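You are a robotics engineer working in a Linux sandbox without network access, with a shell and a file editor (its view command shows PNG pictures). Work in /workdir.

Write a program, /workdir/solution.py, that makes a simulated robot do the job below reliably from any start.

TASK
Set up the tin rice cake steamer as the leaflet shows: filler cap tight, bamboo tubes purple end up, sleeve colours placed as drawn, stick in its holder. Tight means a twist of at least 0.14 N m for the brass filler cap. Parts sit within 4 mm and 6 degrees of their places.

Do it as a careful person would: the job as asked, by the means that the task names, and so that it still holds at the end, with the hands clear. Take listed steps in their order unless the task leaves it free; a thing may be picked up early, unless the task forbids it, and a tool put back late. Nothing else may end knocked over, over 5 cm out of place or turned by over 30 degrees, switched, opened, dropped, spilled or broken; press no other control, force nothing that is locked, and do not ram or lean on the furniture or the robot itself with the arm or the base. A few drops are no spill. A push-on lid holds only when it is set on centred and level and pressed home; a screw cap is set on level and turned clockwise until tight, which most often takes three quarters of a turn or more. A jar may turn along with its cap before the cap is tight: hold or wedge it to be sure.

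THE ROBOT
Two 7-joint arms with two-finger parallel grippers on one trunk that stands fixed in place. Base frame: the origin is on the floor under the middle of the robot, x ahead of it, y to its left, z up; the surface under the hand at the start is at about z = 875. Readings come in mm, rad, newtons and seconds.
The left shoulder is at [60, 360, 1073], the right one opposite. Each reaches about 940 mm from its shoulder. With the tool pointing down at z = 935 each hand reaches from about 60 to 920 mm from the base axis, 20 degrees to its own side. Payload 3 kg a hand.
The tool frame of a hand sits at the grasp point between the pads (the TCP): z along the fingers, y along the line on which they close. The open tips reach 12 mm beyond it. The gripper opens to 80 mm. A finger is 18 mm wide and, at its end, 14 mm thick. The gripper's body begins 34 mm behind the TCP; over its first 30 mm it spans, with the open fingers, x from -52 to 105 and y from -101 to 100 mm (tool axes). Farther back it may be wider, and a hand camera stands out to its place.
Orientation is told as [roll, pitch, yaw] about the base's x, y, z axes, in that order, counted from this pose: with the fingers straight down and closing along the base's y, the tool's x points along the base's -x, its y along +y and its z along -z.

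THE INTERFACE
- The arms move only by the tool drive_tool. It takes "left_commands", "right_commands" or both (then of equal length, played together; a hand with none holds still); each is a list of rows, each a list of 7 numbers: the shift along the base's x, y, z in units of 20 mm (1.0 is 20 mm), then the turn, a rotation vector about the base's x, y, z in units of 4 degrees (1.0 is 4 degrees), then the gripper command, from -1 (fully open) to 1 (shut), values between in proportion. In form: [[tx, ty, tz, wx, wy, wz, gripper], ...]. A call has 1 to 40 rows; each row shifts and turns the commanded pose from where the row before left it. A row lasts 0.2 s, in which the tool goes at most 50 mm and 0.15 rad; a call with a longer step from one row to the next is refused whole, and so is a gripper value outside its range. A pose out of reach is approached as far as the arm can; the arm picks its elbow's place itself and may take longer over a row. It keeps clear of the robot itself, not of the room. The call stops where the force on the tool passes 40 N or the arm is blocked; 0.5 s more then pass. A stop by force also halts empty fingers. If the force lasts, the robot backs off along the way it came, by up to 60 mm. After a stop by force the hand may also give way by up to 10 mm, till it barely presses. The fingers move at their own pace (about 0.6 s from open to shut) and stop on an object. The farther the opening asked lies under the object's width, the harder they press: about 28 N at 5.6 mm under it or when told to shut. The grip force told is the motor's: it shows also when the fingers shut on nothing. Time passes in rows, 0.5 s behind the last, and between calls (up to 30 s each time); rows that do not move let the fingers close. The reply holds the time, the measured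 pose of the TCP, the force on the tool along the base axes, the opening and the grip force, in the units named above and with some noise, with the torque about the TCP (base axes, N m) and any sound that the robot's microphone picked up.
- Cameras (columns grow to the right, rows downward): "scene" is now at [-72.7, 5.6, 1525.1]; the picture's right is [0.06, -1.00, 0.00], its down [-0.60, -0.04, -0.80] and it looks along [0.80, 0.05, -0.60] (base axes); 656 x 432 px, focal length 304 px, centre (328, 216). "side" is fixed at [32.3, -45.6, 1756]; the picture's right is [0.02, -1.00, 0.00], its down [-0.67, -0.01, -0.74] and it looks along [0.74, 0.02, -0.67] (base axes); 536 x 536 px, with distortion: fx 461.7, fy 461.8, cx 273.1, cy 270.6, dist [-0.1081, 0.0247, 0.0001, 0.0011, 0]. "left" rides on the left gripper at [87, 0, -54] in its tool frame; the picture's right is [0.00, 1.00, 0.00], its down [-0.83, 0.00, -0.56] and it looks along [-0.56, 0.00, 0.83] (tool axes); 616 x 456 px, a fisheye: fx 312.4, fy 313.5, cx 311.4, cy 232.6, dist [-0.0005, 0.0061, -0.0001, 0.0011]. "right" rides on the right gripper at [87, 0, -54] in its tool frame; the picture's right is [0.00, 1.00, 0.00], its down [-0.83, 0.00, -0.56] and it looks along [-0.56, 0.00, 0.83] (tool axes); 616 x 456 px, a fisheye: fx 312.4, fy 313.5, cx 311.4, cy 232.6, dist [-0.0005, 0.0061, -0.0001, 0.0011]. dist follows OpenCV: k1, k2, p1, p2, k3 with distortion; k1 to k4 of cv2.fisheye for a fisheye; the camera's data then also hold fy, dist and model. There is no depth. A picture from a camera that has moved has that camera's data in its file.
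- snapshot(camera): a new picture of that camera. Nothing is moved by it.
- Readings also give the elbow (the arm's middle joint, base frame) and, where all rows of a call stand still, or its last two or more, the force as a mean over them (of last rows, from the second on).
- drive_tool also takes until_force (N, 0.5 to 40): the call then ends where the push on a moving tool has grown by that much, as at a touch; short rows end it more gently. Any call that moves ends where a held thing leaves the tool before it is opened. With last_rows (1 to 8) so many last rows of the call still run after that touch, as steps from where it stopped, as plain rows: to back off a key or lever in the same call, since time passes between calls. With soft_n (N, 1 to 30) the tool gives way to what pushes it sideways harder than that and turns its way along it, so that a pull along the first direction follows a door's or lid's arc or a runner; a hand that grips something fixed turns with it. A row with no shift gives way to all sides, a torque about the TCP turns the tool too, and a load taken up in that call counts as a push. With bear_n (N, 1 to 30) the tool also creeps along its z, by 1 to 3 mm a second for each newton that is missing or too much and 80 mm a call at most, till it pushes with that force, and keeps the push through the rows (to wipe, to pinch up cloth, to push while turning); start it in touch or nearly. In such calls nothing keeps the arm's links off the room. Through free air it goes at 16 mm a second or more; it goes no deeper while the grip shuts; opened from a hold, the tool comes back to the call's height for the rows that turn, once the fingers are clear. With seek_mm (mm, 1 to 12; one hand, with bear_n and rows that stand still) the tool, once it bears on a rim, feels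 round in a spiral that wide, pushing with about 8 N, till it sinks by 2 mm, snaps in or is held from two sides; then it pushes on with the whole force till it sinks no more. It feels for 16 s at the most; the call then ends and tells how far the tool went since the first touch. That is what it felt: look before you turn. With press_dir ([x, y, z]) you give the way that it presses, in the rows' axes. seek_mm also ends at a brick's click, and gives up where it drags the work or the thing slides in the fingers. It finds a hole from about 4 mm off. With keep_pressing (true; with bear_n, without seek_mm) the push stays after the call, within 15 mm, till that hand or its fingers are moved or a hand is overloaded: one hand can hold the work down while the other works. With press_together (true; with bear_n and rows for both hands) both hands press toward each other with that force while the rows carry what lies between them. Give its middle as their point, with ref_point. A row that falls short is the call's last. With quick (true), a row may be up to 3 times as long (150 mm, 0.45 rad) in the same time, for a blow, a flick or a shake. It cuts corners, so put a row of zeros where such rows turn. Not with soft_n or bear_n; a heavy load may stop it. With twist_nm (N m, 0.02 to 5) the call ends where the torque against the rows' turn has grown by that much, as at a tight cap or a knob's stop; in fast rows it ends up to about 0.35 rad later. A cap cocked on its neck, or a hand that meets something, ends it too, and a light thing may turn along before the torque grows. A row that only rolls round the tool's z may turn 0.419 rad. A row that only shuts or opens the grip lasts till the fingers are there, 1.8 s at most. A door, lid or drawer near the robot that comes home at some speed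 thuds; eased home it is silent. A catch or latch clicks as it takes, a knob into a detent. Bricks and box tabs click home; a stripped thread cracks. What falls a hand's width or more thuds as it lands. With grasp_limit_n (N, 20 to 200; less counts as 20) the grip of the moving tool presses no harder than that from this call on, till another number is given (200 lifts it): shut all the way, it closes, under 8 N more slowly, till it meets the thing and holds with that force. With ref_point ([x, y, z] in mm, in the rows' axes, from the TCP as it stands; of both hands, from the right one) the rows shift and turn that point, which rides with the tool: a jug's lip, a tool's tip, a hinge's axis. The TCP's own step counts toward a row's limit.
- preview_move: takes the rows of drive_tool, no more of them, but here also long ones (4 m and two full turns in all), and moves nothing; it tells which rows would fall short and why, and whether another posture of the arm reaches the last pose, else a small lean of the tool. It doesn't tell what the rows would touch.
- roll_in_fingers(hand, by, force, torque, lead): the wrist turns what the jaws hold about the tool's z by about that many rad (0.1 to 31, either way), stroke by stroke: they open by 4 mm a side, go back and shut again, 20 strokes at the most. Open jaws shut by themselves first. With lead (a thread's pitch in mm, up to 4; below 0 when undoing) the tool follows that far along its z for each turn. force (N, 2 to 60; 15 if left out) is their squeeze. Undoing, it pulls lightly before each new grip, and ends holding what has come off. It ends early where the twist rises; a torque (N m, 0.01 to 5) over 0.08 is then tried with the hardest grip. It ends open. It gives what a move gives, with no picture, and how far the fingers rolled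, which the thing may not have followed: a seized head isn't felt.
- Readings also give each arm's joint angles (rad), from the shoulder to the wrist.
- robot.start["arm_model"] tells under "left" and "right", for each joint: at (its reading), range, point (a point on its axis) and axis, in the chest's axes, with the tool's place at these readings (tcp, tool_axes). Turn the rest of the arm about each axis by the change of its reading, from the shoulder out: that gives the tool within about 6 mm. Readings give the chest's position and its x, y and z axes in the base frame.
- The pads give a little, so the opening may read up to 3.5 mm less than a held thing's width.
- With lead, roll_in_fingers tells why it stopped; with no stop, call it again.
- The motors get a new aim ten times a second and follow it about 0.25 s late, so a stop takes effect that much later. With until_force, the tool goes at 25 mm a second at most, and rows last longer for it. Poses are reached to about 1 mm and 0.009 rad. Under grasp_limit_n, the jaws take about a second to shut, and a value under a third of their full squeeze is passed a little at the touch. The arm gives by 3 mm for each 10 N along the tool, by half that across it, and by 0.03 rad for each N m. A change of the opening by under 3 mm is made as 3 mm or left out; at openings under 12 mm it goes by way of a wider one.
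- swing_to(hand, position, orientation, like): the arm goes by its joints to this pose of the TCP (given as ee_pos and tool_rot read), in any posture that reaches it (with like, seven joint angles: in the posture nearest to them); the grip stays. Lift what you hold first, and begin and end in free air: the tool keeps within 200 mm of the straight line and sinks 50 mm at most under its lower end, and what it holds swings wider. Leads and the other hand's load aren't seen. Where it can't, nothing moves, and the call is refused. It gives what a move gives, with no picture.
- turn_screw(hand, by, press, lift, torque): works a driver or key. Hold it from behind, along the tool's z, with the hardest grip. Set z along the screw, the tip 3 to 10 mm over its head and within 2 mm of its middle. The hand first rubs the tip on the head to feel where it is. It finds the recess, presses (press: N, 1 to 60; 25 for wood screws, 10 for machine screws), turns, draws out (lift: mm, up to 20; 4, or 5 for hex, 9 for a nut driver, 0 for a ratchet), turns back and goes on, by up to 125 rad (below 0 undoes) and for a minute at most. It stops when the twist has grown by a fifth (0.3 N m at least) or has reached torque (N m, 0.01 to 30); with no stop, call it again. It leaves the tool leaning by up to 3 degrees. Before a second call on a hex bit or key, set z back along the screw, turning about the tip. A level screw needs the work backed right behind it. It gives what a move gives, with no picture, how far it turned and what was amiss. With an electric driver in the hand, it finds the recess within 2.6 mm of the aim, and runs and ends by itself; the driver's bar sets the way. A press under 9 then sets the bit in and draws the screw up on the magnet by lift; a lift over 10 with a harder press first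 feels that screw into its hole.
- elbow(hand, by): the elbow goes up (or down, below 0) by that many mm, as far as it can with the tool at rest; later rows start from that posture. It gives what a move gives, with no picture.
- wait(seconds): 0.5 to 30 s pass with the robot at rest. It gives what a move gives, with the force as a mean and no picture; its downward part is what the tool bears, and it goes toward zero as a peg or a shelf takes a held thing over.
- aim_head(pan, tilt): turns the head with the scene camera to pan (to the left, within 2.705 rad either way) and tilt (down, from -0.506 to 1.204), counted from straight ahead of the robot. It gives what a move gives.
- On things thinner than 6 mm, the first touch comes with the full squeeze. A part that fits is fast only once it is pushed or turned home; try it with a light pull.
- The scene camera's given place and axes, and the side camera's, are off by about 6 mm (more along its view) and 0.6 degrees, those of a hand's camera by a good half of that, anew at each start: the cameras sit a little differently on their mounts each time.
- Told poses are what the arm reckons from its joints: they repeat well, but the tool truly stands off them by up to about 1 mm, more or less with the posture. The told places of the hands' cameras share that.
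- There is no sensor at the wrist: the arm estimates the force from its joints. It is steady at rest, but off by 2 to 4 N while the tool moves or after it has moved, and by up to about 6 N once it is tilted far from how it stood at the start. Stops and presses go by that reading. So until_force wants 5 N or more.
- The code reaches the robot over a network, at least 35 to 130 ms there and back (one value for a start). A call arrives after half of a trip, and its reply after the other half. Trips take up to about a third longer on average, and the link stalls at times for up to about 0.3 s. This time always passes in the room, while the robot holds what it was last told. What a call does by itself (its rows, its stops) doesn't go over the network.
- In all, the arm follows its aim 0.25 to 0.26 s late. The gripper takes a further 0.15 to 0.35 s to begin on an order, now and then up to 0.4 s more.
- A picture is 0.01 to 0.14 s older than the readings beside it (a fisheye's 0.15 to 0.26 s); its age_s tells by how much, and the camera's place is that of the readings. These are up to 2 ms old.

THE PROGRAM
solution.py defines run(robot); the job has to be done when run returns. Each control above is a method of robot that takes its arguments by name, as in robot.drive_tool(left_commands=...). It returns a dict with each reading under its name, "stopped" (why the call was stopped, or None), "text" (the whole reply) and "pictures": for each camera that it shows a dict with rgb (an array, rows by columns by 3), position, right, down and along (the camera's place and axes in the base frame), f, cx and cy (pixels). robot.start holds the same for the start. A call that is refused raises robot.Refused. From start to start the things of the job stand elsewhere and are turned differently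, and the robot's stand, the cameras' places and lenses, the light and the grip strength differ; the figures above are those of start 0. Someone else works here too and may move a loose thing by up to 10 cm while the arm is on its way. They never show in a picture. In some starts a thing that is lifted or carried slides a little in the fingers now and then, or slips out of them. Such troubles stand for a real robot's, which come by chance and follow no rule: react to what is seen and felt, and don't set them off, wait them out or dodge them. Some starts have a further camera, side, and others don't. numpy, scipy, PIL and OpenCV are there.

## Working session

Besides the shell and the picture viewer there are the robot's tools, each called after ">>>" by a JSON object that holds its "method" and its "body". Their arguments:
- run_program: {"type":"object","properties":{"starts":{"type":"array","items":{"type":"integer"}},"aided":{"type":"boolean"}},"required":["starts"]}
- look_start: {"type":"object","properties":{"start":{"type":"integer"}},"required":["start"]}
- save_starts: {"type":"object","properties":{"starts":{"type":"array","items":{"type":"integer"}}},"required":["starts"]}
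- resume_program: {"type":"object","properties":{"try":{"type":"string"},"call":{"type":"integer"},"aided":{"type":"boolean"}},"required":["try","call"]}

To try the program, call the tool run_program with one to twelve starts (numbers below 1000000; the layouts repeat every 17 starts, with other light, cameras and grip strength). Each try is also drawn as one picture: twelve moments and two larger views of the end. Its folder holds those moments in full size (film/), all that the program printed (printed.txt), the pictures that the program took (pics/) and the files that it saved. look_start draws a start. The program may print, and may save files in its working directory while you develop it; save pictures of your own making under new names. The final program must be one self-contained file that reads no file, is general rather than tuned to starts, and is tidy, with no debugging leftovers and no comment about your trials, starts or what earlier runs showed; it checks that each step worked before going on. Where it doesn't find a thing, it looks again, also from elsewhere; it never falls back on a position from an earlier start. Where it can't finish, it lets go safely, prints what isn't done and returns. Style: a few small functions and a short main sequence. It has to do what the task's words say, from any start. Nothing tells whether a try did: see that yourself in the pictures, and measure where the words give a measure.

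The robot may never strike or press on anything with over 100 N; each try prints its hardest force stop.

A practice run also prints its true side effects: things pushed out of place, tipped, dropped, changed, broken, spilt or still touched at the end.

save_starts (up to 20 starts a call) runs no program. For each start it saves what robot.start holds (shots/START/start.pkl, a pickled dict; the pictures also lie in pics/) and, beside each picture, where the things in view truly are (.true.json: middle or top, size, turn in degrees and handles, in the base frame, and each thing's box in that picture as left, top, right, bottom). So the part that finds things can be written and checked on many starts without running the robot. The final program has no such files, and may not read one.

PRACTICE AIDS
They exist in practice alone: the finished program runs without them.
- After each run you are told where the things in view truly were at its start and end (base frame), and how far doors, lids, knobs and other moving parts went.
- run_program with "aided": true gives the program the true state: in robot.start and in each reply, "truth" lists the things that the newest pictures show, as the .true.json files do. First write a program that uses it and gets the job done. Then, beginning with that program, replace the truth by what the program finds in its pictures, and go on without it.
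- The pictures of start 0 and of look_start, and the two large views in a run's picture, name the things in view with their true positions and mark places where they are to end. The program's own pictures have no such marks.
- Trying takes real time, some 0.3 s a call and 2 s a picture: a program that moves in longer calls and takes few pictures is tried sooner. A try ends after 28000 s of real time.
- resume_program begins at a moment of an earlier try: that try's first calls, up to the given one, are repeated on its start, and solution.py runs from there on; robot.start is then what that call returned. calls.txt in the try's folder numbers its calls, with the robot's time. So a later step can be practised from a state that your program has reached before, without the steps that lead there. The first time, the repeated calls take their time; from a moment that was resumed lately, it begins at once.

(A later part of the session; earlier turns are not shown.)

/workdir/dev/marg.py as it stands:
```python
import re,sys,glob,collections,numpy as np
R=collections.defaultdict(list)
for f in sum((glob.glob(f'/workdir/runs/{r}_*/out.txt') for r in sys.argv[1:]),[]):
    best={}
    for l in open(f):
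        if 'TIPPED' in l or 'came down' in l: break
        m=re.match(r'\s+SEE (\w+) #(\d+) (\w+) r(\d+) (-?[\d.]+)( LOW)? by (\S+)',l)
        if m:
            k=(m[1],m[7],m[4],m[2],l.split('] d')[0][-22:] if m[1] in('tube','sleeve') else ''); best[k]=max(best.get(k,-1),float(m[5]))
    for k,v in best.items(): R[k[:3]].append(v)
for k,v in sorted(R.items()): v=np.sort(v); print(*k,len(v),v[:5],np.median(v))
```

>>> {"method": "run_program", "body": {"starts": [49,50,51,52,53,54,55,56,57,58,59,60], "aided": true}}

```text
start 49: the program ran to its end; ended at 844 s after 481 calls; force stops 0; side effects: none; picture: runs/038_start49/film.png
truly, at the start (base frame, mm): tin steamer boiler middle [667.0, 195.0, 935.0], turned -94.0 degrees; tin nozzle lid middle [695.0, -56.0, 898.0], turned -54.0 degrees; bamboo tube middle [754.0, -206.0, 956.0], turned -89.0 degrees; cloth grip sleeve middle [652.0, -244.0, 916.0], turned -89.0 degrees; bamboo tube middle [756.0, -262.0, 956.0], turned -89.0 degrees; cloth grip sleeve middle [654.0, -308.0, 916.0], turned -89.0 degrees; bamboo tube middle [757.0, -318.0, 956.0], turned -89.0 degrees; cloth grip sleeve middle [651.0, -180.0, 916.0], turned -89.0 degrees; push stick middle [756.0, -364.0, 969.0], turned -89.0 degrees; brass filler cap middle [658.0, -362.0, 897.0], turned -89.0 degrees; steamer parts tray middle [698.0, -174.0, 892.0], turned -89.0 degrees
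truly, at the end (base frame, mm): tin steamer boiler middle [667.0, 195.0, 935.0], turned -94.0 degrees; tin nozzle lid middle [666.0, 196.0, 990.0], turned -94.0 degrees; bamboo tube middle [690.0, 239.0, 1058.0], turned 9.0 degrees; cloth grip sleeve middle [616.0, 199.0, 1042.0], turned -54.0 degrees; bamboo tube middle [685.0, 149.0, 1058.0], turned 16.0 degrees; cloth grip sleeve middle [685.0, 149.0, 1042.0], turned -11.0 degrees; bamboo tube middle [616.0, 199.0, 1058.0], turned 13.0 degrees; cloth grip sleeve middle [691.0, 239.0, 1042.0], turned -56.0 degrees; push stick middle [603.0, 127.0, 987.0], turned -46.0 degrees; brass filler cap middle [722.0, 191.0, 1000.0], turned -179.0 degrees; steamer leaflet middle [690.0, 568.0, 1008.0], turned -88.0 degrees; steamer parts tray middle [698.0, -174.0, 892.0], turned -89.0 degrees
truly, parts that move: bowl cabinet left drawer slides from 0 (shut) to 328 (open) mm: 0 at the start, 0 to 0 on the way, 0 at the end; bowl cabinet right drawer slides from 0 (shut) to 328 (open) mm: 0 at the start, 0 to 0 on the way, 0 at the end
['The steamer is set up.'] The steamer is set up.

start 50: the program ran to its end; ended at 858 s after 476 calls; force stops 0; side effects: none; picture: runs/038_start50/film.png
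truly, at the start (base frame, mm): tin steamer boiler middle [703.0, 236.0, 935.0], turned -87.0 degrees; tin nozzle lid middle [690.0, -12.0, 898.0], turned -55.0 degrees; bamboo tube middle [745.0, -163.0, 956.0], turned -90.0 degrees; cloth grip sleeve middle [642.0, -199.0, 916.0], turned -90.0 degrees; bamboo tube middle [745.0, -219.0, 956.0], turned -90.0 degrees; cloth grip sleeve middle [642.0, -263.0, 916.0], turned -90.0 degrees; bamboo tube middle [745.0, -275.0, 956.0], turned -90.0 degrees; cloth grip sleeve middle [642.0, -135.0, 916.0], turned -90.0 degrees; push stick middle [743.0, -321.0, 969.0], turned -90.0 degrees; brass filler cap middle [645.0, -317.0, 897.0], turned -90.0 degrees; ice block middle [861.0, 188.0, 896.0], turned -180.0 degrees; steamer parts tray middle [690.0, -130.0, 892.0], turned -90.0 degrees
truly, at the end (base frame, mm): tin steamer boiler middle [703.0, 235.0, 935.0], turned -89.0 degrees; tin nozzle lid middle [702.0, 236.0, 990.0], turned -89.0 degrees; bamboo tube middle [722.0, 281.0, 1058.0], turned 19.0 degrees; cloth grip sleeve middle [651.0, 235.0, 1042.0], turned -58.0 degrees; bamboo tube middle [723.0, 190.0, 1058.0], turned 26.0 degrees; cloth grip sleeve middle [724.0, 190.0, 1042.0], turned -78.0 degrees; bamboo tube middle [652.0, 235.0, 1058.0], turned 23.0 degrees; cloth grip sleeve middle [722.0, 281.0, 1042.0], turned -56.0 degrees; push stick middle [642.0, 160.0, 986.0], turned -51.0 degrees; brass filler cap middle [758.0, 236.0, 1000.0], turned 176.0 degrees; steamer leaflet middle [691.0, 600.0, 1008.0], turned -92.0 degrees; steamer parts tray middle [690.0, -130.0, 892.0], turned -90.0 degrees
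truly, parts that move: bowl cabinet left drawer slides from 0 (shut) to 328 (open) mm: 0 at the start, 0 to 0 on the way, 0 at the end; ice crusher lid turns from 0 (shut) to 110 (open) degrees: -0 at the start, -0 to -0 on the way, -0 at the end; bowl cabinet right drawer slides from 0 (shut) to 328 (open) mm: 0 at the start, 0 to 0 on the way, 0 at the end
['The steamer is set up.'] The steamer is set up.

start 51: the program ran to its end; ended at 1077 s after 617 calls; force stops 0; side effects: none; picture: runs/038_start51/film.png
truly, at the start (base frame, mm): tin steamer boiler middle [735.0, 253.0, 935.0], turned -95.0 degrees; tin nozzle lid middle [743.0, -6.0, 898.0], turned -53.0 degrees; bamboo tube middle [803.0, -155.0, 956.0], turned -88.0 degrees; cloth grip sleeve middle [701.0, -194.0, 916.0], turned -88.0 degrees; bamboo tube middle [805.0, -211.0, 956.0], turned -88.0 degrees; cloth grip sleeve middle [703.0, -258.0, 916.0], turned -88.0 degrees; bamboo tube middle [807.0, -267.0, 956.0], turned -88.0 degrees; cloth grip sleeve middle [699.0, -130.0, 916.0], turned -88.0 degrees; push stick middle [807.0, -313.0, 969.0], turned -88.0 degrees; brass filler cap middle [708.0, -312.0, 897.0], turned -88.0 degrees; steamer parts tray middle [747.0, -124.0, 892.0], turned -88.0 degrees
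truly, at the end (base frame, mm): tin steamer boiler middle [736.0, 253.0, 935.0], turned -96.0 degrees; tin nozzle lid middle [736.0, 253.0, 990.0], turned -97.0 degrees; bamboo tube middle [762.0, 295.0, 1058.0], turned 8.0 degrees; cloth grip sleeve middle [686.0, 258.0, 1042.0], turned -53.0 degrees; bamboo tube middle [751.0, 205.0, 1058.0], turned 15.0 degrees; cloth grip sleeve middle [752.0, 206.0, 1042.0], turned -9.0 degrees; bamboo tube middle [686.0, 258.0, 1058.0], turned 23.0 degrees; cloth grip sleeve middle [763.0, 295.0, 1042.0], turned -64.0 degrees; push stick middle [666.0, 186.0, 986.0], turned -50.0 degrees; brass filler cap middle [791.0, 247.0, 1000.0], turned 167.0 degrees; steamer leaflet middle [733.0, 616.0, 1008.0], turned -90.0 degrees
truly, parts that move: bowl cabinet left drawer slides from 0 (shut) to 328 (open) mm: 0 at the start, 0 to 0 on the way, 0 at the end; baking cabinet right drawer slides from 0 (shut) to 328 (open) mm: 0 at the start, 0 to 0 on the way, 0 at the end; bowl cabinet right drawer slides from 0 (shut) to 328 (open) mm: 0 at the start, 0 to 0 on the way, 0 at the end; ice crusher lid turns from 0 (shut) to 110 (open) degrees: -0 at the start, -0 to -0 on the way, -0 at the end
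['put on the cap: it slipped out of the fingers', 'put on the cap: it slipped out of the fingers', 'put in the yellow sleeve: it slipped out of the fingers', 'put in the blue sleeve: it slipped out of the fingers', 'put in the blue sleeve: it slipped out of the fingers', 'The steamer is set up.'] The steamer is set up.

start 52: the program ran to its end; ended at 874 s after 486 calls; force stops 0; side effects: none; picture: runs/038_start52/film.png
truly, at the start (base frame, mm): tin steamer boiler middle [737.0, 242.0, 935.0], turned -86.0 degrees; tin nozzle lid middle [742.0, -6.0, 898.0], turned -54.0 degrees; bamboo tube middle [801.0, -156.0, 956.0], turned -89.0 degrees; cloth grip sleeve middle [698.0, -195.0, 916.0], turned -89.0 degrees; bamboo tube middle [802.0, -212.0, 956.0], turned -89.0 degrees; cloth grip sleeve middle [700.0, -259.0, 916.0], turned -89.0 degrees; bamboo tube middle [803.0, -268.0, 956.0], turned -89.0 degrees; cloth grip sleeve middle [697.0, -131.0, 916.0], turned -89.0 degrees; push stick middle [802.0, -314.0, 969.0], turned -89.0 degrees; brass filler cap middle [704.0, -312.0, 897.0], turned -89.0 degrees; steamer parts tray middle [745.0, -124.0, 892.0], turned -89.0 degrees
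truly, at the end (base frame, mm): tin steamer boiler middle [737.0, 242.0, 935.0], turned -88.0 degrees; tin nozzle lid middle [736.0, 242.0, 990.0], turned -88.0 degrees; bamboo tube middle [756.0, 288.0, 1058.0], turned 6.0 degrees; cloth grip sleeve middle [687.0, 241.0, 1042.0], turned -34.0 degrees; bamboo tube middle [759.0, 197.0, 1058.0], turned 24.0 degrees; cloth grip sleeve middle [759.0, 198.0, 1042.0], turned -112.0 degrees; bamboo tube middle [686.0, 241.0, 1058.0], turned 22.0 degrees; cloth grip sleeve middle [756.0, 288.0, 1042.0], turned -25.0 degrees; push stick middle [680.0, 167.0, 987.0], turned -52.0 degrees; brass filler cap middle [792.0, 244.0, 1000.0], turned -165.0 degrees; steamer leaflet middle [727.0, 605.0, 1008.0], turned -91.0 degrees
truly, parts that move: bowl cabinet left drawer slides from 0 (shut) to 328 (open) mm: 0 at the start, 0 to 0 on the way, 0 at the end; bowl cabinet right drawer slides from 0 (shut) to 328 (open) mm: 0 at the start, 0 to 0 on the way, 0 at the end; ice crusher lid turns from 0 (shut) to 110 (open) degrees: -0 at the start, -0 to -0 on the way, -0 at the end
['The steamer is set up.'] SHORT left travel [ 520.   380.2 1208.4] to [ 520.  380. 1210.] [ 0.3 -0.5] F [-1.  -1.2 -0.6] w 80.

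start 53: the program ran to its end; ended at 948 s after 520 calls; force stops 0; side effects: none; picture: runs/038_start53/film.png
truly, at the start (base frame, mm): tin steamer boiler middle [662.0, 239.0, 935.0], turned -90.0 degrees; tin nozzle lid middle [688.0, -7.0, 898.0], turned -53.0 degrees; bamboo tube middle [748.0, -157.0, 956.0], turned -88.0 degrees; cloth grip sleeve middle [647.0, -196.0, 916.0], turned -88.0 degrees; bamboo tube middle [750.0, -213.0, 956.0], turned -88.0 degrees; cloth grip sleeve middle [649.0, -260.0, 916.0], turned -88.0 degrees; bamboo tube middle [752.0, -269.0, 956.0], turned -88.0 degrees; cloth grip sleeve middle [644.0, -132.0, 916.0], turned -88.0 degrees; push stick middle [752.0, -315.0, 969.0], turned -88.0 degrees; brass filler cap middle [653.0, -314.0, 897.0], turned -88.0 degrees; steamer parts tray middle [692.0, -125.0, 892.0], turned -88.0 degrees
truly, at the end (base frame, mm): tin steamer boiler middle [663.0, 237.0, 935.0], turned -93.0 degrees; tin nozzle lid middle [663.0, 237.0, 990.0], turned -92.0 degrees; bamboo tube middle [686.0, 282.0, 1058.0], turned 10.0 degrees; cloth grip sleeve middle [614.0, 239.0, 1042.0], turned -56.0 degrees; bamboo tube middle [683.0, 191.0, 1058.0], turned 26.0 degrees; cloth grip sleeve middle [683.0, 191.0, 1042.0], turned -62.0 degrees; bamboo tube middle [614.0, 239.0, 1058.0], turned 23.0 degrees; cloth grip sleeve middle [686.0, 282.0, 1042.0], turned -36.0 degrees; push stick middle [599.0, 169.0, 987.0], turned -48.0 degrees; brass filler cap middle [718.0, 235.0, 1000.0], turned -174.0 degrees; steamer leaflet middle [682.0, 610.0, 1008.0], turned -93.0 degrees; steamer parts tray middle [692.0, -125.0, 892.0], turned -88.0 degrees
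truly, parts that move: bowl cabinet left drawer slides from 0 (shut) to 328 (open) mm: 0 at the start, 0 to 0 on the way, 0 at the end; bowl cabinet right drawer slides from 0 (shut) to 328 (open) mm: 0 at the start, 0 to 0 on the way, 0 at the end; ice crusher lid turns from 0 (shut) to 110 (open) degrees: -0 at the start, -0 to -0 on the way, -0 at the end
['put on the lid: it slipped out of the fingers', 'The steamer is set up.'] The steamer is set up.

start 54: the program ran to its end; ended at 901 s after 508 calls; force stops 0; side effects: none; picture: runs/038_start54/film.png
truly, at the start (base frame, mm): tin steamer boiler middle [738.0, 192.0, 935.0], turned -85.0 degrees; tin nozzle lid middle [740.0, -62.0, 898.0], turned -55.0 degrees; bamboo tube middle [795.0, -213.0, 956.0], turned -90.0 degrees; cloth grip sleeve middle [692.0, -249.0, 916.0], turned -90.0 degrees; bamboo tube middle [795.0, -269.0, 956.0], turned -90.0 degrees; cloth grip sleeve middle [692.0, -313.0, 916.0], turned -90.0 degrees; bamboo tube middle [795.0, -325.0, 956.0], turned -90.0 degrees; cloth grip sleeve middle [692.0, -185.0, 916.0], turned -90.0 degrees; push stick middle [793.0, -371.0, 969.0], turned -90.0 degrees; brass filler cap middle [695.0, -367.0, 897.0], turned -90.0 degrees; steamer parts tray middle [740.0, -180.0, 892.0], turned -90.0 degrees
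truly, at the end (base frame, mm): tin steamer boiler middle [738.0, 191.0, 935.0], turned -86.0 degrees; tin nozzle lid middle [737.0, 191.0, 990.0], turned -86.0 degrees; bamboo tube middle [755.0, 237.0, 1058.0], turned 7.0 degrees; cloth grip sleeve middle [687.0, 187.0, 1042.0], turned -50.0 degrees; bamboo tube middle [761.0, 147.0, 1058.0], turned 24.0 degrees; cloth grip sleeve middle [760.0, 148.0, 1042.0], turned -125.0 degrees; bamboo tube middle [687.0, 188.0, 1058.0], turned 9.0 degrees; cloth grip sleeve middle [754.0, 238.0, 1042.0], turned -72.0 degrees; push stick middle [683.0, 115.0, 987.0], turned -52.0 degrees; brass filler cap middle [793.0, 194.0, 1000.0], turned 175.0 degrees; steamer leaflet middle [744.0, 567.0, 1008.0], turned -92.0 degrees; steamer parts tray middle [740.0, -180.0, 892.0], turned -90.0 degrees
truly, parts that move: bowl cabinet left drawer slides from 0 (shut) to 328 (open) mm: 0 at the start, 0 to 0 on the way, 0 at the end; mould plunger slides from 0 (shut) to 12 (open) mm: -0 at the start, -0 to -0 on the way, -0 at the end; ice crusher lid turns from 0 (shut) to 110 (open) degrees: -0 at the start, -0 to -0 on the way, -0 at the end; bowl cabinet right drawer slides from 0 (shut) to 328 (open) mm: 0 at the start, 0 to 0 on the way, 0 at the end
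['put in the yellow sleeve: it has slid too far in the fingers', 'The steamer is set up.'] The steamer is set up.

start 55: the program ran to its end; ended at 1044 s after 577 calls; force stops 0; side effects: none; picture: runs/038_start55/film.png
truly, at the start (base frame, mm): tin steamer boiler middle [670.0, 188.0, 935.0], turned -84.0 degrees; tin nozzle lid middle [688.0, -63.0, 898.0], turned -58.0 degrees; bamboo tube middle [736.0, -217.0, 956.0], turned -93.0 degrees; cloth grip sleeve middle [631.0, -248.0, 916.0], turned -93.0 degrees; bamboo tube middle [733.0, -273.0, 956.0], turned -93.0 degrees; cloth grip sleeve middle [628.0, -312.0, 916.0], turned -93.0 degrees; bamboo tube middle [730.0, -329.0, 956.0], turned -93.0 degrees; cloth grip sleeve middle [634.0, -184.0, 916.0], turned -93.0 degrees; push stick middle [726.0, -375.0, 969.0], turned -93.0 degrees; brass filler cap middle [628.0, -366.0, 897.0], turned -93.0 degrees; steamer parts tray middle [682.0, -181.0, 892.0], turned -93.0 degrees
truly, at the end (base frame, mm): tin steamer boiler middle [670.0, 188.0, 935.0], turned -84.0 degrees; tin nozzle lid middle [669.0, 188.0, 990.0], turned -85.0 degrees; bamboo tube middle [685.0, 236.0, 1058.0], turned 7.0 degrees; cloth grip sleeve middle [619.0, 184.0, 1042.0], turned -61.0 degrees; bamboo tube middle [694.0, 145.0, 1058.0], turned -27.0 degrees; cloth grip sleeve middle [694.0, 145.0, 1042.0], turned -25.0 degrees; bamboo tube middle [618.0, 184.0, 1058.0], turned 19.0 degrees; cloth grip sleeve middle [686.0, 236.0, 1042.0], turned -101.0 degrees; push stick middle [616.0, 108.0, 986.0], turned -51.0 degrees; brass filler cap middle [725.0, 194.0, 1000.0], turned -167.0 degrees; steamer leaflet middle [678.0, 578.0, 1008.0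], turned -87.0 degrees; steamer parts tray middle [682.0, -181.0, 892.0], turned -93.0 degrees
truly, parts that move: bowl cabinet left drawer slides from 0 (shut) to 328 (open) mm: 0 at the start, 0 to 0 on the way, 0 at the end; bowl cabinet right drawer slides from 0 (shut) to 328 (open) mm: 0 at the start, 0 to 0 on the way, 0 at the end
['put on the cap: it slipped out of the fingers', 'put in the left tube: it slipped out of the fingers', 'put in the yellow sleeve: it is no longer there', 'put in the blue sleeve: it slipped out of the fingers', 'The steamer is set up.'] The steamer is set up.

start 56: the program ran to its end; ended at 923 s after 515 calls; force stops 0; side effects: none; picture: runs/038_start56/film.png
truly, at the start (base frame, mm): tin steamer boiler middle [696.0, 241.0, 935.0], turned -87.0 degrees; tin nozzle lid middle [698.0, -4.0, 898.0], turned -59.0 degrees; bamboo tube middle [741.0, -159.0, 956.0], turned -94.0 degrees; cloth grip sleeve middle [635.0, -187.0, 916.0], turned -94.0 degrees; bamboo tube middle [737.0, -215.0, 956.0], turned -94.0 degrees; cloth grip sleeve middle [630.0, -251.0, 916.0], turned -94.0 degrees; bamboo tube middle [732.0, -271.0, 956.0], turned -94.0 degrees; cloth grip sleeve middle [640.0, -123.0, 916.0], turned -94.0 degrees; push stick middle [727.0, -317.0, 969.0], turned -94.0 degrees; brass filler cap middle [629.0, -305.0, 897.0], turned -94.0 degrees; steamer parts tray middle [689.0, -122.0, 892.0], turned -94.0 degrees
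truly, at the end (base frame, mm): tin steamer boiler middle [695.0, 240.0, 935.0], turned -90.0 degrees; tin nozzle lid middle [695.0, 240.0, 990.0], turned -89.0 degrees; bamboo tube middle [715.0, 286.0, 1058.0], turned 13.0 degrees; cloth grip sleeve middle [644.0, 240.0, 1042.0], turned -31.0 degrees; bamboo tube middle [716.0, 195.0, 1058.0], turned 31.0 degrees; cloth grip sleeve middle [716.0, 196.0, 1042.0], turned -48.0 degrees; bamboo tube middle [644.0, 239.0, 1058.0], turned 16.0 degrees; cloth grip sleeve middle [716.0, 285.0, 1042.0], turned -22.0 degrees; push stick middle [635.0, 169.0, 987.0], turned -56.0 degrees; brass filler cap middle [750.0, 241.0, 1000.0], turned -163.0 degrees; steamer leaflet middle [683.0, 603.0, 1008.0], turned -87.0 degrees; steamer parts tray middle [689.0, -122.0, 892.0], turned -94.0 degrees
truly, parts that move: bowl cabinet left drawer slides from 0 (shut) to 328 (open) mm: 0 at the start, 0 to 0 on the way, 0 at the end; ice crusher lid turns from 0 (shut) to 110 (open) degrees: -0 at the start, -0 to -0 on the way, -0 at the end; bowl cabinet right drawer slides from 0 (shut) to 328 (open) mm: 0 at the start, 0 to 0 on the way, 0 at the end
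['put on the cap: it slipped out of the fingers', 'The steamer is set up.'] The steamer is set up.

start 57: the program ran to its end; ended at 1024 s after 576 calls; force stops 0; side effects: none; picture: runs/038_start57/film.png
truly, at the start (base frame, mm): tin steamer boiler middle [657.0, 251.0, 935.0], turned -91.0 degrees; tin nozzle lid middle [698.0, -5.0, 898.0], turned -59.0 degrees; bamboo tube middle [743.0, -159.0, 956.0], turned -94.0 degrees; cloth grip sleeve middle [637.0, -188.0, 916.0], turned -94.0 degrees; bamboo tube middle [739.0, -215.0, 956.0], turned -94.0 degrees; cloth grip sleeve middle [633.0, -252.0, 916.0], turned -94.0 degrees; bamboo tube middle [735.0, -271.0, 956.0], turned -94.0 degrees; cloth grip sleeve middle [642.0, -124.0, 916.0], turned -94.0 degrees; push stick middle [730.0, -317.0, 969.0], turned -94.0 degrees; brass filler cap middle [632.0, -306.0, 897.0], turned -94.0 degrees; steamer parts tray middle [690.0, -122.0, 892.0], turned -94.0 degrees; drinking glass middle [860.0, -185.0, 918.0], turned 180.0 degrees; calamansi middle [849.0, -458.0, 889.0], turned -101.0 degrees; calamansi middle [851.0, -499.0, 888.0], turned 180.0 degrees; calamansi middle [892.0, -457.0, 888.0], turned -59.0 degrees
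truly, at the end (base frame, mm): tin steamer boiler middle [658.0, 249.0, 935.0], turned -93.0 degrees; tin nozzle lid middle [657.0, 249.0, 990.0], turned -93.0 degrees; bamboo tube middle [681.0, 293.0, 1058.0], turned -18.0 degrees; cloth grip sleeve middle [607.0, 251.0, 1042.0], turned -59.0 degrees; bamboo tube middle [676.0, 202.0, 1058.0], turned 21.0 degrees; cloth grip sleeve middle [677.0, 203.0, 1042.0], turned -10.0 degrees; bamboo tube middle [608.0, 251.0, 1058.0], turned 18.0 degrees; cloth grip sleeve middle [681.0, 294.0, 1042.0], turned -60.0 degrees; push stick middle [596.0, 179.0, 987.0], turned -53.0 degrees; brass filler cap middle [713.0, 246.0, 1000.0], turned -174.0 degrees; steamer leaflet middle [674.0, 617.0, 1008.0], turned -92.0 degrees; steamer parts tray middle [690.0, -122.0, 892.0], turned -94.0 degrees
truly, parts that move: bowl cabinet left drawer slides from 0 (shut) to 328 (open) mm: 0 at the start, 0 to 0 on the way, 0 at the end; bowl cabinet right drawer slides from 0 (shut) to 328 (open) mm: 0 at the start, 0 to 0 on the way, 0 at the end; ice crusher lid turns from 0 (shut) to 110 (open) degrees: -0 at the start, -0 to -0 on the way, -0 at the end
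['put on the cap: it slipped out of the fingers', 'put in the left tube: it slipped out of the fingers', 'put in the left tube: it slipped out of the fingers', 'The steamer is set up.'] The steamer is set up.

start 58: the program ran to its end; ended at 957 s after 536 calls; force stops 0; side effects: none; picture: runs/038_start58/film.png
truly, at the start (base frame, mm): tin steamer boiler middle [686.0, 253.0, 935.0], turned -96.0 degrees; tin nozzle lid middle [683.0, -9.0, 898.0], turned -57.0 degrees; bamboo tube middle [733.0, -161.0, 956.0], turned -92.0 degrees; cloth grip sleeve middle [629.0, -194.0, 916.0], turned -92.0 degrees; bamboo tube middle [732.0, -217.0, 956.0], turned -92.0 degrees; cloth grip sleeve middle [627.0, -258.0, 916.0], turned -92.0 degrees; bamboo tube middle [730.0, -273.0, 956.0], turned -92.0 degrees; cloth grip sleeve middle [631.0, -130.0, 916.0], turned -92.0 degrees; push stick middle [727.0, -319.0, 969.0], turned -92.0 degrees; brass filler cap middle [629.0, -312.0, 897.0], turned -92.0 degrees; ice block middle [861.0, 188.0, 896.0], turned -180.0 degrees; steamer parts tray middle [679.0, -126.0, 892.0], turned -92.0 degrees
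truly, at the end (base frame, mm): tin steamer boiler middle [685.0, 250.0, 935.0], turned -97.0 degrees; tin nozzle lid middle [684.0, 250.0, 990.0], turned -96.0 degrees; bamboo tube middle [709.0, 293.0, 1058.0], turned 18.0 degrees; cloth grip sleeve middle [634.0, 255.0, 1042.0], turned -54.0 degrees; bamboo tube middle [699.0, 203.0, 1058.0], turned 14.0 degrees; cloth grip sleeve middle [699.0, 202.0, 1042.0], turned 91.0 degrees; bamboo tube middle [634.0, 255.0, 1058.0], turned 22.0 degrees; cloth grip sleeve middle [710.0, 293.0, 1042.0], turned -121.0 degrees; push stick middle [614.0, 185.0, 986.0], turned -51.0 degrees; brass filler cap middle [739.0, 244.0, 1000.0], turned 162.0 degrees; steamer leaflet middle [676.0, 608.0, 1008.0], turned -87.0 degrees; steamer parts tray middle [679.0, -126.0, 892.0], turned -92.0 degrees
truly, parts that move: bowl cabinet left drawer slides from 0 (shut) to 328 (open) mm: 0 at the start, 0 to 0 on the way, 0 at the end; bowl cabinet right drawer slides from 0 (shut) to 328 (open) mm: 0 at the start, 0 to 0 on the way, 0 at the end; ice crusher lid turns from 0 (shut) to 110 (open) degrees: -0 at the start, -0 to -0 on the way, -0 at the end
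['put in the yellow sleeve: it is no longer there', 'put in the blue sleeve: it slipped out of the fingers', 'The steamer is set up.'] The steamer is set up.

start 59: the program ran to its end; ended at 863 s after 478 calls; force stops 0; side effects: none; picture: runs/038_start59/film.png
truly, at the start (base frame, mm): tin steamer boiler middle [688.0, 307.0, 935.0], turned -89.0 degrees; tin nozzle lid middle [679.0, 39.0, 898.0], turned -54.0 degrees; bamboo tube middle [738.0, -111.0, 956.0], turned -89.0 degrees; cloth grip sleeve middle [636.0, -149.0, 916.0], turned -89.0 degrees; bamboo tube middle [739.0, -167.0, 956.0], turned -89.0 degrees; cloth grip sleeve middle [637.0, -213.0, 916.0], turned -89.0 degrees; bamboo tube middle [740.0, -223.0, 956.0], turned -89.0 degrees; cloth grip sleeve middle [634.0, -85.0, 916.0], turned -89.0 degrees; push stick middle [740.0, -269.0, 969.0], turned -89.0 degrees; brass filler cap middle [641.0, -267.0, 897.0], turned -89.0 degrees; ice block middle [861.0, 238.0, 896.0], turned 180.0 degrees; steamer parts tray middle [682.0, -79.0, 892.0], turned -89.0 degrees; ice block middle [885.0, 190.0, 896.0], turned 180.0 degrees; ice tub middle [885.0, 215.0, 890.0], turned 180.0 degrees; ice block middle [909.0, 238.0, 896.0], turned 180.0 degrees; melamine bowl middle [885.0, 375.0, 903.0], turned 180.0 degrees
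truly, at the end (base frame, mm): tin steamer boiler middle [689.0, 306.0, 935.0], turned -90.0 degrees; tin nozzle lid middle [689.0, 305.0, 990.0], turned -90.0 degrees; bamboo tube middle [711.0, 350.0, 1058.0], turned 23.0 degrees; cloth grip sleeve middle [639.0, 306.0, 1042.0], turned -49.0 degrees; bamboo tube middle [710.0, 259.0, 1058.0], turned 19.0 degrees; cloth grip sleeve middle [711.0, 260.0, 1042.0], turned 0.0 degrees; bamboo tube middle [639.0, 305.0, 1058.0], turned 27.0 degrees; cloth grip sleeve middle [711.0, 350.0, 1042.0], turned -54.0 degrees; push stick middle [627.0, 232.0, 986.0], turned -50.0 degrees; brass filler cap middle [744.0, 306.0, 1000.0], turned 171.0 degrees; steamer leaflet middle [698.0, 658.0, 1008.0], turned -90.0 degrees
truly, parts that move: bowl cabinet left drawer slides from 0 (shut) to 328 (open) mm: 0 at the start, 0 to 0 on the way, 0 at the end; mould plunger slides from 0 (shut) to 12 (open) mm: -0 at the start, -0 to -0 on the way, -0 at the end; bowl cabinet right drawer slides from 0 (shut) to 328 (open) mm: 0 at the start, 0 to 0 on the way, 0 at the end; ice crusher lid turns from 0 (shut) to 110 (open) degrees: -0 at the start, -0 to -0 on the way, -0 at the end
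['The steamer is set up.'] The steamer is set up.

start 60: the program ran to its end; ended at 863 s after 491 calls; force stops 0; side effects: none; picture: runs/038_start60/film.png
truly, at the start (base frame, mm): tin steamer boiler middle [669.0, 194.0, 935.0], turned -94.0 degrees; tin nozzle lid middle [678.0, -62.0, 898.0], turned -56.0 degrees; bamboo tube middle [730.0, -214.0, 956.0], turned -91.0 degrees; cloth grip sleeve middle [627.0, -248.0, 916.0], turned -91.0 degrees; bamboo tube middle [729.0, -270.0, 956.0], turned -91.0 degrees; cloth grip sleeve middle [625.0, -312.0, 916.0], turned -91.0 degrees; bamboo tube middle [728.0, -326.0, 956.0], turned -91.0 degrees; cloth grip sleeve middle [628.0, -184.0, 916.0], turned -91.0 degrees; push stick middle [726.0, -373.0, 969.0], turned -91.0 degrees; brass filler cap middle [627.0, -366.0, 897.0], turned -91.0 degrees; steamer parts tray middle [676.0, -180.0, 892.0], turned -91.0 degrees
truly, at the end (base frame, mm): tin steamer boiler middle [741.0, 179.0, 935.0], turned -94.0 degrees; tin nozzle lid middle [740.0, 178.0, 990.0], turned -93.0 degrees; bamboo tube middle [763.0, 223.0, 1058.0], turned -3.0 degrees; cloth grip sleeve middle [690.0, 181.0, 1042.0], turned -57.0 degrees; bamboo tube middle [758.0, 131.0, 1058.0], turned 25.0 degrees; cloth grip sleeve middle [757.0, 132.0, 1042.0], turned -73.0 degrees; bamboo tube middle [690.0, 181.0, 1058.0], turned 12.0 degrees; cloth grip sleeve middle [764.0, 223.0, 1042.0], turned 82.0 degrees; push stick middle [674.0, 109.0, 986.0], turned -53.0 degrees; brass filler cap middle [796.0, 175.0, 1000.0], turned 176.0 degrees; steamer leaflet middle [674.0, 540.0, 1008.0], turned -87.0 degrees; steamer parts tray middle [676.0, -180.0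, 892.0], turned -91.0 degrees
truly, parts that move: bowl cabinet left drawer slides from 0 (shut) to 328 (open) mm: 0 at the start, 0 to 0 on the way, 0 at the end; ice crusher lid turns from 0 (shut) to 110 (open) degrees: -0 at the start, -0 to -0 on the way, -0 at the end; bowl cabinet right drawer slides from 0 (shut) to 328 (open) mm: 0 at the start, 0 to 0 on the way, 0 at the end
['put on the lid: the boiler has moved', 'The steamer is set up.'] The steamer is set up.
```

```bash
cd /workdir; dev/sum 038 8; dev/py dev/marg.py 038 | cut -c1-200
```

```text
== 038_start49 lidtries 1 inserts 25 torque 0.70 0.60 
      1 The steamer is set up.
== 038_start50 lidtries 1 inserts 25 torque 0.31 0.28 
      1 The steamer is set up.
== 038_start51 lidtries 1 inserts 26 torque -0.01 0.35 0.23 
      2 put on the cap: it slipped out of the fingers
      1 put in the yellow sleeve: it slipped out of the fingers
      2 put in the blue sleeve: it slipped out of the fingers
      1 The steamer is set up.
== 038_start52 lidtries 1 inserts 25 torque 0.02 -0.01 0.21 0.26 
      1 The steamer is set up.
== 038_start53 lidtries 1 inserts 26 torque 0.33 0.42 
      1 put on the lid: it slipped out of the fingers
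      1 The steamer is set up.
== 038_start54 lidtries 1 inserts 25 torque 0.03 0.48 0.40 
      1 put in the yellow sleeve: it has slid too far in the fingers
      1 The steamer is set up.
== 038_start55 lidtries 1 inserts 25 torque -0.01 0.24 0.47 
      1 put on the cap: it slipped out of the fingers
      1 put in the left tube: it slipped out of the fingers
      1 put in the yellow sleeve: it is no longer there
      1 put in the blue sleeve: it slipped out of the fingers
      1 The steamer is set up.
== 038_start56 lidtries 1 inserts 25 torque -0.01 0.34 0.51 
      1 put on the cap: it slipped out of the fingers
      1 The steamer is set up.
== 038_start57 lidtries 1 inserts 27 torque 0.42 0.33 
      1 put on the cap: it slipped out of the fingers
      2 put in the left tube: it slipped out of the fingers
      1 The steamer is set up.
== 038_start58 lidtries 1 inserts 25 torque 0.22 0.25 
      1 put in the yellow sleeve: it is no longer there
      1 put in the blue sleeve: it slipped out of the fingers
      1 The steamer is set up.
== 038_start59 lidtries 1 inserts 25 torque 0.32 0.17 
      1 The steamer is set up.
== 038_start60 lidtries 1 inserts 25 torque 0.51 0.35 
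      1 put on the lid: the boiler has moved
      1 The steamer is set up.
boiler search 3 13 [0.67 0.67 0.67 0.68 0.68] 0.69
boiler sight 14 14 [0.01 0.73 0.74 0.74 0.74] 0.75
boiler sight 8 12 [0.63 0.66 0.66 0.69 0.71] 0.72
cap search 300 17 [0.58 0.6  0.6  0.66 0.67] 0.7
cap sight 10 24 [0.67 0.67 0.67 0.68 0.68] 0.7
cap sight 14 29 [0.54 0.55 0.55 0.57 0.57] 0.62
cap sight 8 25 [0.69 0.71 0.72 0.72 0.73] 0.74
holder sight 8 24 [0.51 0.54 0.55 0.55 0.57] 0.625
leaflet search 300 12 [0.51 0.57 0.72 0.74 0.75] 0.76
leaflet sight 20 12 [0.84 0.85 0.85 0.85 0.85] 0.86
lid search 3 13 [0.57 0.58 0.58 0.6  0.6 ] 0.62
lid sight 10 12 [0.58 0.59 0.59 0.59 0.59] 0.595
lid sight 14 13 [0.73 0.73 0.74 0.74 0.75] 0.76
lid sight 8 61 [0.48 0.52 0.53 0.53 0.53] 0.65
pipe sight 8 12 [0.84 0.85 0.86 0.87 0.88] 0.88
rim search 300 26 [0.68 0.69 0.69 0.7  0.7 ] 0.765
rim sight 12 124 [0.59 0.6  0.6  0.6  0.61] 0.63
sleeve search 300 44 [0.6  0.61 0.64 0.65 0.67] 0.74
sleeve sight 10 36 [0.36 0.38 0.4  0.41 0.41] 0.52
sleeve sight 14 78 [0.02 0.02 0.65 0.68 0.68] 0.735
sleeve sight 8 292 [0.01 0.6  0.61 0.61 0.62] 0.715
stick search 300 12 [0.44 0.45 0.46 0.46 0.46] 0.47
stick sight 10 12 [0.62 0.67 0.67 0.67 0.68] 0.68
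stick sight 14 12 [0.74 0.75 0.75 0.75 0.75] 0.765
stick sight 8 125 [0.64 0.65 0.65 0.66 0.66] 0.7
tube search 300 39 [0.57 0.57 0.6  0.6  0.6 ] 0.65
tube sight 10 36 [0.57 0.57 0.59 0.59 0.59] 0.66
tube sight 14 75 [0.53 0.56 0.56 0.57 0.58] 0.68
tube sight 8 204 [0.7  0.71 0.71 0.71 0.72] 0.81
```

```bash
cd /workdir; for d in runs/038_*; do echo == $d; sed -n '/STEP put in the stick/,$p' $d/out.txt | grep "LOAD\|STOP\|holder\|CHOOSE" | cut -c1-135;  sed -n '/STEP put in the stick/,$p' $d/out.txt | grep "SEE stick.*r10" | sort -k6 -r | head -1 | cut -c1-135; done | cut -c1-135 | head -70
```

```text
== runs/038_start49
   CHOOSE right [ 760.3 -372.8 1041.3] [-1.1 28. ] room 113.0 stretch 552
   LOAD stick #84 right 0.66 tcp in thing [  0.1   0.7 159. ] tilt 0.5 w 15.0 ERR [ 0.8 -0.8 -0.2] tt 0
   CHOOSE right [ 599.7  126.  1058. ] [42.  27.8] room 28.5 stretch 586
   LOAD stick #85 right 0.62 tcp in thing [  1.7   0.8 159.5] tilt 0.2 w 15.0 ERR [ 0.2 -0.6 -0. ] tt 0
   SEE holder #85 right r8 0.66 by sight [599.5 124.1 959. ] d[ 0.3 -2.4 -0. ] tilt 0.0  0.0s
   STOP right insert [ 600.9  125.9 1058.3] to [ 600.4  125.5 1049.5] [41.9 28. ] F [ 0.7 -0.3  0.7] w 15.0 stopped in row 27 (right ha
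   SEE stick #86 left r10 0.68 by sight [604.2 121.5 899.8] d[ 4.7 -4.6  0.8] tilt 2.5 ERR [ 1.4 -1.6  0.2] tt 2 0.0s
== runs/038_start50
   CHOOSE right [ 744.4 -322.9 1039. ] [ 3.1 28. ] room 110.7 stretch 537
   LOAD stick #84 right 0.66 tcp in thing [  1.8  -1.1 158.4] tilt 0.3 w 15.2 ERR [ 0.3  0.8 -0.5] tt 0
   CHOOSE right [ 643.3  161.9 1057.4] [41.9 27.7] room 25.4 stretch 640
   LOAD stick #85 right 0.60 tcp in thing [ -1.   -0.8 158.1] tilt 0.3 w 15.2 ERR [-0.   1.4 -0.2] tt 0
   SEE holder #85 right r8 0.69 by sight [640.7 161.6 959. ] d[-0.8  0.4 -0. ] tilt 0.0  0.0s
   STOP right insert [ 641.4  160.7 1056.8] to [ 640.9  159.9 1048.1] [41.9 27.8] F [0.8 0.  2.6] w 15.2 stopped in row 26 (right hand)
   SEE stick #86 left r10 0.68 by sight [649.6 153.4 899.9] d[ 8.3 -7.8  0.9] tilt 3.8 ERR [ 3.5 -2.6  1.2] tt 0 0.1s
== runs/038_start51
   CHOOSE right [ 804.  -312.7 1038.5] [ 3.6 28. ] room 110.3 stretch 595
   LOAD stick #114 right 0.73 tcp in thing [  1.3  -0.6 158.3] tilt 0.1 w 15.2 ERR [ 2.1  0.9 -0.2] tt 0
   CHOOSE right [ 667.9  186.  1057.3] [42.  27.9] room 29.4 stretch 672
   LOAD stick #115 right 0.63 tcp in thing [  0.7  -0.4 157.6] tilt 0.2 w 15.2 ERR [1.8 2.2 0.2] tt 0
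   SEE holder #115 right r8 0.71 by sight [667.1 186.9 959. ] d[ 0.7  1.3 -0. ] tilt 0.0  0.0s
   STOP right insert [ 668.4  187.8 1057. ] to [ 667.9  187.1 1047.6] [41.9 27.6] F [-0.8  0.5  0.2] w 15.2 stopped in row 28 (right ha
   SEE stick #116 left r10 0.69 by sight [667.  185.8 898.5] d[ 0.7 -0.2 -0.5] tilt 0.1 ERR [ 0.9 -0.3  0. ] tt 0 0.0s
== runs/038_start52
   CHOOSE right [ 802.5 -319.6 1039.1] [ 3.1 28. ] room 110.8 stretch 593
   LOAD stick #84 right 0.67 tcp in thing [  1.1  -1.1 158.3] tilt 0.4 w 15.1 ERR [ 0.9 -0.3  0.1] tt 0
   CHOOSE right [ 677.8  167.1 1057.3] [40.5 27.9] room 25.3 stretch 668
   LOAD stick #85 right 0.62 tcp in thing [  1.7  -2.2 158.3] tilt 0.5 w 15.1 ERR [ 0.1  0.9 -0.5] tt 0
   SEE holder #85 right r8 0.72 by sight [677.1 166.  959. ] d[ 0.1 -0.4 -0. ] tilt 0.0  0.0s
   STOP right insert [ 678.9  166.2 1056.8] to [ 679.6  165.7 1048.3] [40.4 27.6] F [ 2.1 -0.4  0.9] w 15.1 stopped in row 27 (right ha
   SEE stick #86 left r10 0.70 by sight [683.1 162.8 899.6] d[ 6.  -3.5  0.6] tilt 2.3 ERR [ 3.  -0.6  0.1] tt 2 0.0s
== runs/038_start53
   CHOOSE right [ 745.9 -311.2 1037.5] [ 4.1 28. ] room 109.2 stretch 539
   LOAD stick #93 right 0.72 tcp in thing [  1.6  -0.5 157.8] tilt 0.2 w 15.3 ERR [1.4 1.3 0.2] tt 0
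   CHOOSE right [ 600.   166.  1056.9] [44.3 27.9] room 27.5 stretch 612
   LOAD stick #94 right 0.63 tcp in thing [  0.9  -1.  158.4] tilt 0.1 w 15.3 ERR [ 0.9  1.9 -0.1] tt 0
   SEE holder #94 right r8 0.61 by sight [597.1 167.7 959. ] d[-1.6  2.6 -0. ] tilt 0.0  0.0s
   STOP right insert [ 598.5  168.3 1056.4] to [ 598.3  167.8 1048.4] [44.2 27.7] F [ 1.7  2.  -0.9] w 15.3 stopped in row 28 (right ha
   SEE stick #95 left r10 0.68 by sight [599.7 164.1 899.3] d[ 0.9 -0.8  0.3] tilt 2.5 ERR [ 0.8 -1.1 -0.2] tt 2 0.1s
== runs/038_start54
   CHOOSE right [ 795.8 -374.8 1039.7] [-1.2 28. ] room 111.4 stretch 586
   LOAD stick #89 right 0.66 tcp in thing [  0.7   1.2 158.4] tilt 0.3 w 15.0 ERR [ 1.1 -1.2  0. ] tt 0
   CHOOSE right [ 679.   113.5 1057.4] [37.4 27.9] room 23.7 stretch 636
   LOAD stick #90 right 0.61 tcp in thing [  2.2   1.  158.8] tilt 0.5 w 15.0 ERR [ 0.5 -1.3  0.1] tt 0
   SEE holder #90 right r8 0.68 by sight [682.2 110.7 959. ] d[ 3.5 -2.2 -0. ] tilt 0.0  0.0s
   STOP right insert [ 683.9  113.4 1057. ] to [ 683.9  112.  1048.8] [37.8 27.7] F [ 0.4  0.7 -0.6] w 15.0 stopped in row 27 (right ha
   SEE stick #91 left r10 0.70 by sight [685.5 110.2 898.6] d[ 6.6 -2.7 -0.4] tilt 2.2 ERR [ 1.7 -1.5 -1. ] tt 2 0.0s
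== runs/038_start55
   CHOOSE right [ 722.4 -380.8 1039.8] [-1.8 28. ] room 111.5 stretch 516
   LOAD stick #107 right 0.65 tcp in thing [  0.9   0.2 158.1] tilt 0.2 w 15.1 ERR [-1.1 -0.8  0.1] tt 0
   CHOOSE right [ 614.5  110.8 1057.1] [40.3 27.8] room 24.2 stretch 588
   LOAD stick #108 right 0.59 tcp in thing [  1.4  -0.1 158.6] tilt 0.3 w 15.1 ERR [-1.3 -0.7  0.1] tt 0
   SEE holder #108 right r8 0.69 by sight [613.8 107.  959. ] d[-0.1 -3.2 -0. ] tilt 0.0  0.0s
   STOP right insert [ 616.2  107.5 1056.8] to [ 615.4  107.1 1048.6] [40.6 27.6] F [-1.2  1.1  1.5] w 15.1 stopped in row 26 (right ha
   SEE stick #109 left r10 0.67 by sight [622.5 102.3 900.1] d[ 8.6 -7.6  1.1] tilt 3.8 ERR [ 2.5 -1.5  1.4] tt 0 0.0s
== runs/038_start56
   CHOOSE right [ 726.9 -315.5 1039.3] [ 3.8 28. ] room 111.0 stretch 521
   LOAD stick #90 right 0.75 tcp in thing [  1.4  -1.1 164.1] tilt 0.5 w 15.0 ERR [0.8 1.3 0.1] tt 1
   CHOOSE right [ 635.1  165.7 1063.1] [42.4 27.6] room 27.0 stretch 639
   LOAD stick #91 right 0.69 tcp in thing [  1.   -1.3 163.3] tilt 0.4 w 15.0 ERR [0.8 1.3 0.2] tt 0
   SEE holder #91 right r8 0.71 by sight [633.5 167.5 959. ] d[-0.5  2.8 -0. ] tilt 0.0  0.0s
   STOP right insert [ 634.8  167.6 1062.1] to [ 634.8  167.5 1053.3] [42.6 27.6] F [-0.9 -0.1 -1. ] w 15.0 stopped in row 27 (right ha
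   SEE stick #92 left r10 0.67 by sight [635.9 163.5 898.8] d[ 1.9 -1.2 -0.2] tilt 2.5 ERR [ 0.7 -1.8 -0.8] tt 2 0.1s
== runs/038_start57
   CHOOSE right [ 727.  -316.2 1040.7] [ 3.8 28. ] room 112.5 stretch 522
   LOAD stick #104 right 0.72 tcp in thing [  0.7   1.1 158.5] tilt 0.4 w 15.2 ERR [ 2.5 -0.3 -0.1] tt 0
   CHOOSE right [ 591.5  177.1 1057.5] [45.3 27.9] room 29.5 stretch 614
   LOAD stick #105 right 0.65 tcp in thing [  1.8   1.3 158.5] tilt 0.5 w 15.2 ERR [ 2.5 -0.3 -0.6] tt 0
   SEE holder #105 right r8 0.67 by sight [594.  176.4 959. ] d[ 3.  -0.1  0. ] tilt 0.0  0.0s
```

```bash
cd /workdir; tail -22 runs/038_start49/calls.txt; cat > solution.py <<'E'
import numpy as np
def run(robot):
    def show(tag):
        r=robot.snapshot(camera='right')
        print(tag,r['clock'],r['right_ee_pos'],r['right_width'],r['right_ft_force'],[(t['centre'],t['tilt'],t['foot_top_z']) for t in r['truth'] if 'stick' in t['name']])
    show('start')
    robot.drive_tool(right_commands=[[0,0,0,0,0,0,1-27/40]]); show('open')
    for k in range(4): robot.wait(seconds=1); show('wait')
    robot.drive_tool(right_commands=[[0,0,.6,0,0,0,1-27/40]]*5); show('up')
    for k in range(6): robot.wait(seconds=10); show('wait')
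E
```

```text
460 805.0 s drive_tool
461 805.1 s snapshot
462 806.8 s drive_tool
463 809.4 s drive_tool
464 810.5 s drive_tool
465 812.5 s drive_tool
466 812.5 s snapshot
467 813.3 s preview_move
468 817.9 s drive_tool
469 817.9 s snapshot
470 820.1 s drive_tool
471 826.0 s drive_tool
472 827.2 s drive_tool
473 828.9 s drive_tool
474 833.1 s drive_tool
475 835.7 s drive_tool
476 836.4 s drive_tool
477 836.5 s snapshot
478 839.2 s drive_tool
479 840.0 s drive_tool
480 840.0 s snapshot
481 843.6 s drive_tool
```

>>> {"method": "resume_program", "body": {"try": "038_start49", "call": 471, "aided": true}}

```text
start 49: the program crashed; ended at 826 s after 1 calls; force stops 0; side effects: bumbong stick is still touched; picture: runs/039_start49/film.png
truly, at the start (base frame, mm): tin steamer boiler middle [667.0, 195.0, 935.0], turned -94.0 degrees; tin nozzle lid middle [695.0, -56.0, 898.0], turned -54.0 degrees; bamboo tube middle [754.0, -206.0, 956.0], turned -89.0 degrees; cloth grip sleeve middle [652.0, -244.0, 916.0], turned -89.0 degrees; bamboo tube middle [756.0, -262.0, 956.0], turned -89.0 degrees; cloth grip sleeve middle [654.0, -308.0, 916.0], turned -89.0 degrees; bamboo tube middle [757.0, -318.0, 956.0], turned -89.0 degrees; cloth grip sleeve middle [651.0, -180.0, 916.0], turned -89.0 degrees; push stick middle [756.0, -364.0, 969.0], turned -89.0 degrees; brass filler cap middle [658.0, -362.0, 897.0], turned -89.0 degrees; steamer parts tray middle [698.0, -174.0, 892.0], turned -89.0 degrees
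truly, at the end (base frame, mm): tin steamer boiler middle [667.0, 195.0, 935.0], turned -94.0 degrees; tin nozzle lid middle [666.0, 196.0, 990.0], turned -94.0 degrees; bamboo tube middle [690.0, 239.0, 1058.0], turned 9.0 degrees; cloth grip sleeve middle [616.0, 199.0, 1042.0], turned -54.0 degrees; bamboo tube middle [684.0, 149.0, 1058.0], turned 16.0 degrees; cloth grip sleeve middle [685.0, 149.0, 1042.0], turned -11.0 degrees; bamboo tube middle [616.0, 199.0, 1058.0], turned 13.0 degrees; cloth grip sleeve middle [691.0, 239.0, 1042.0], turned -56.0 degrees; push stick middle [600.0, 125.0, 986.0], turned -46.0 degrees; brass filler cap middle [722.0, 191.0, 1000.0], turned -179.0 degrees; ice block middle [861.0, 138.0, 896.0], turned 180.0 degrees; ice block middle [885.0, 90.0, 896.0], turned 180.0 degrees; ice tub middle [885.0, 115.0, 890.0], turned 180.0 degrees; ice block middle [909.0, 138.0, 896.0], turned 180.0 degrees; steamer leaflet middle [690.0, 568.0, 1008.0], turned -88.0 degrees; melamine bowl middle [885.0, 275.0, 903.0], turned 180.0 degrees
truly, parts that move: bowl cabinet left drawer slides from 0 (shut) to 328 (open) mm: 0 at the start, 0 to 0 on the way, 0 at the end; bowl cabinet right drawer slides from 0 (shut) to 328 (open) mm: 0 at the start, 0 to 0 on the way, 0 at the end
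Traceback (most recent call last):
  File "solution.py", line 6, in run
    show('start')
    ~~~~^^^^^^^^^
  File "solution.py", line 5, in show
    print(tag,r['clock'],r['right_ee_pos'],r['right_width'],r['right_ft_force'],[(t['centre'],t['tilt'],t['foot_top_z']) for t in r['truth'] if 'stick' in t['name']])
              ~^^^^^^^^^
KeyError: 'clock'
```

```bash
cd /workdir; cat > solution.py <<'E'
import numpy as np
def run(robot):
    def show(tag,r):
        s=robot.snapshot(camera='right')
        print(tag,r['right_ee_pos'],r['right_width'],[(t['centre'],t['tilt']) for t in s['truth'] if 'stick' in t['name']])
    show('start',robot.start)
    show('open',robot.drive_tool(right_commands=[[0,0,0,0,0,0,1-27/40]]))
    for k in range(4): show('wait',robot.wait(seconds=1))
    show('up',robot.drive_tool(right_commands=[[0,0,.6,0,0,0,1-27/40]]*5))
    for k in range(6): show('wait',robot.wait(seconds=10))
E
```

```text
(no output)
```

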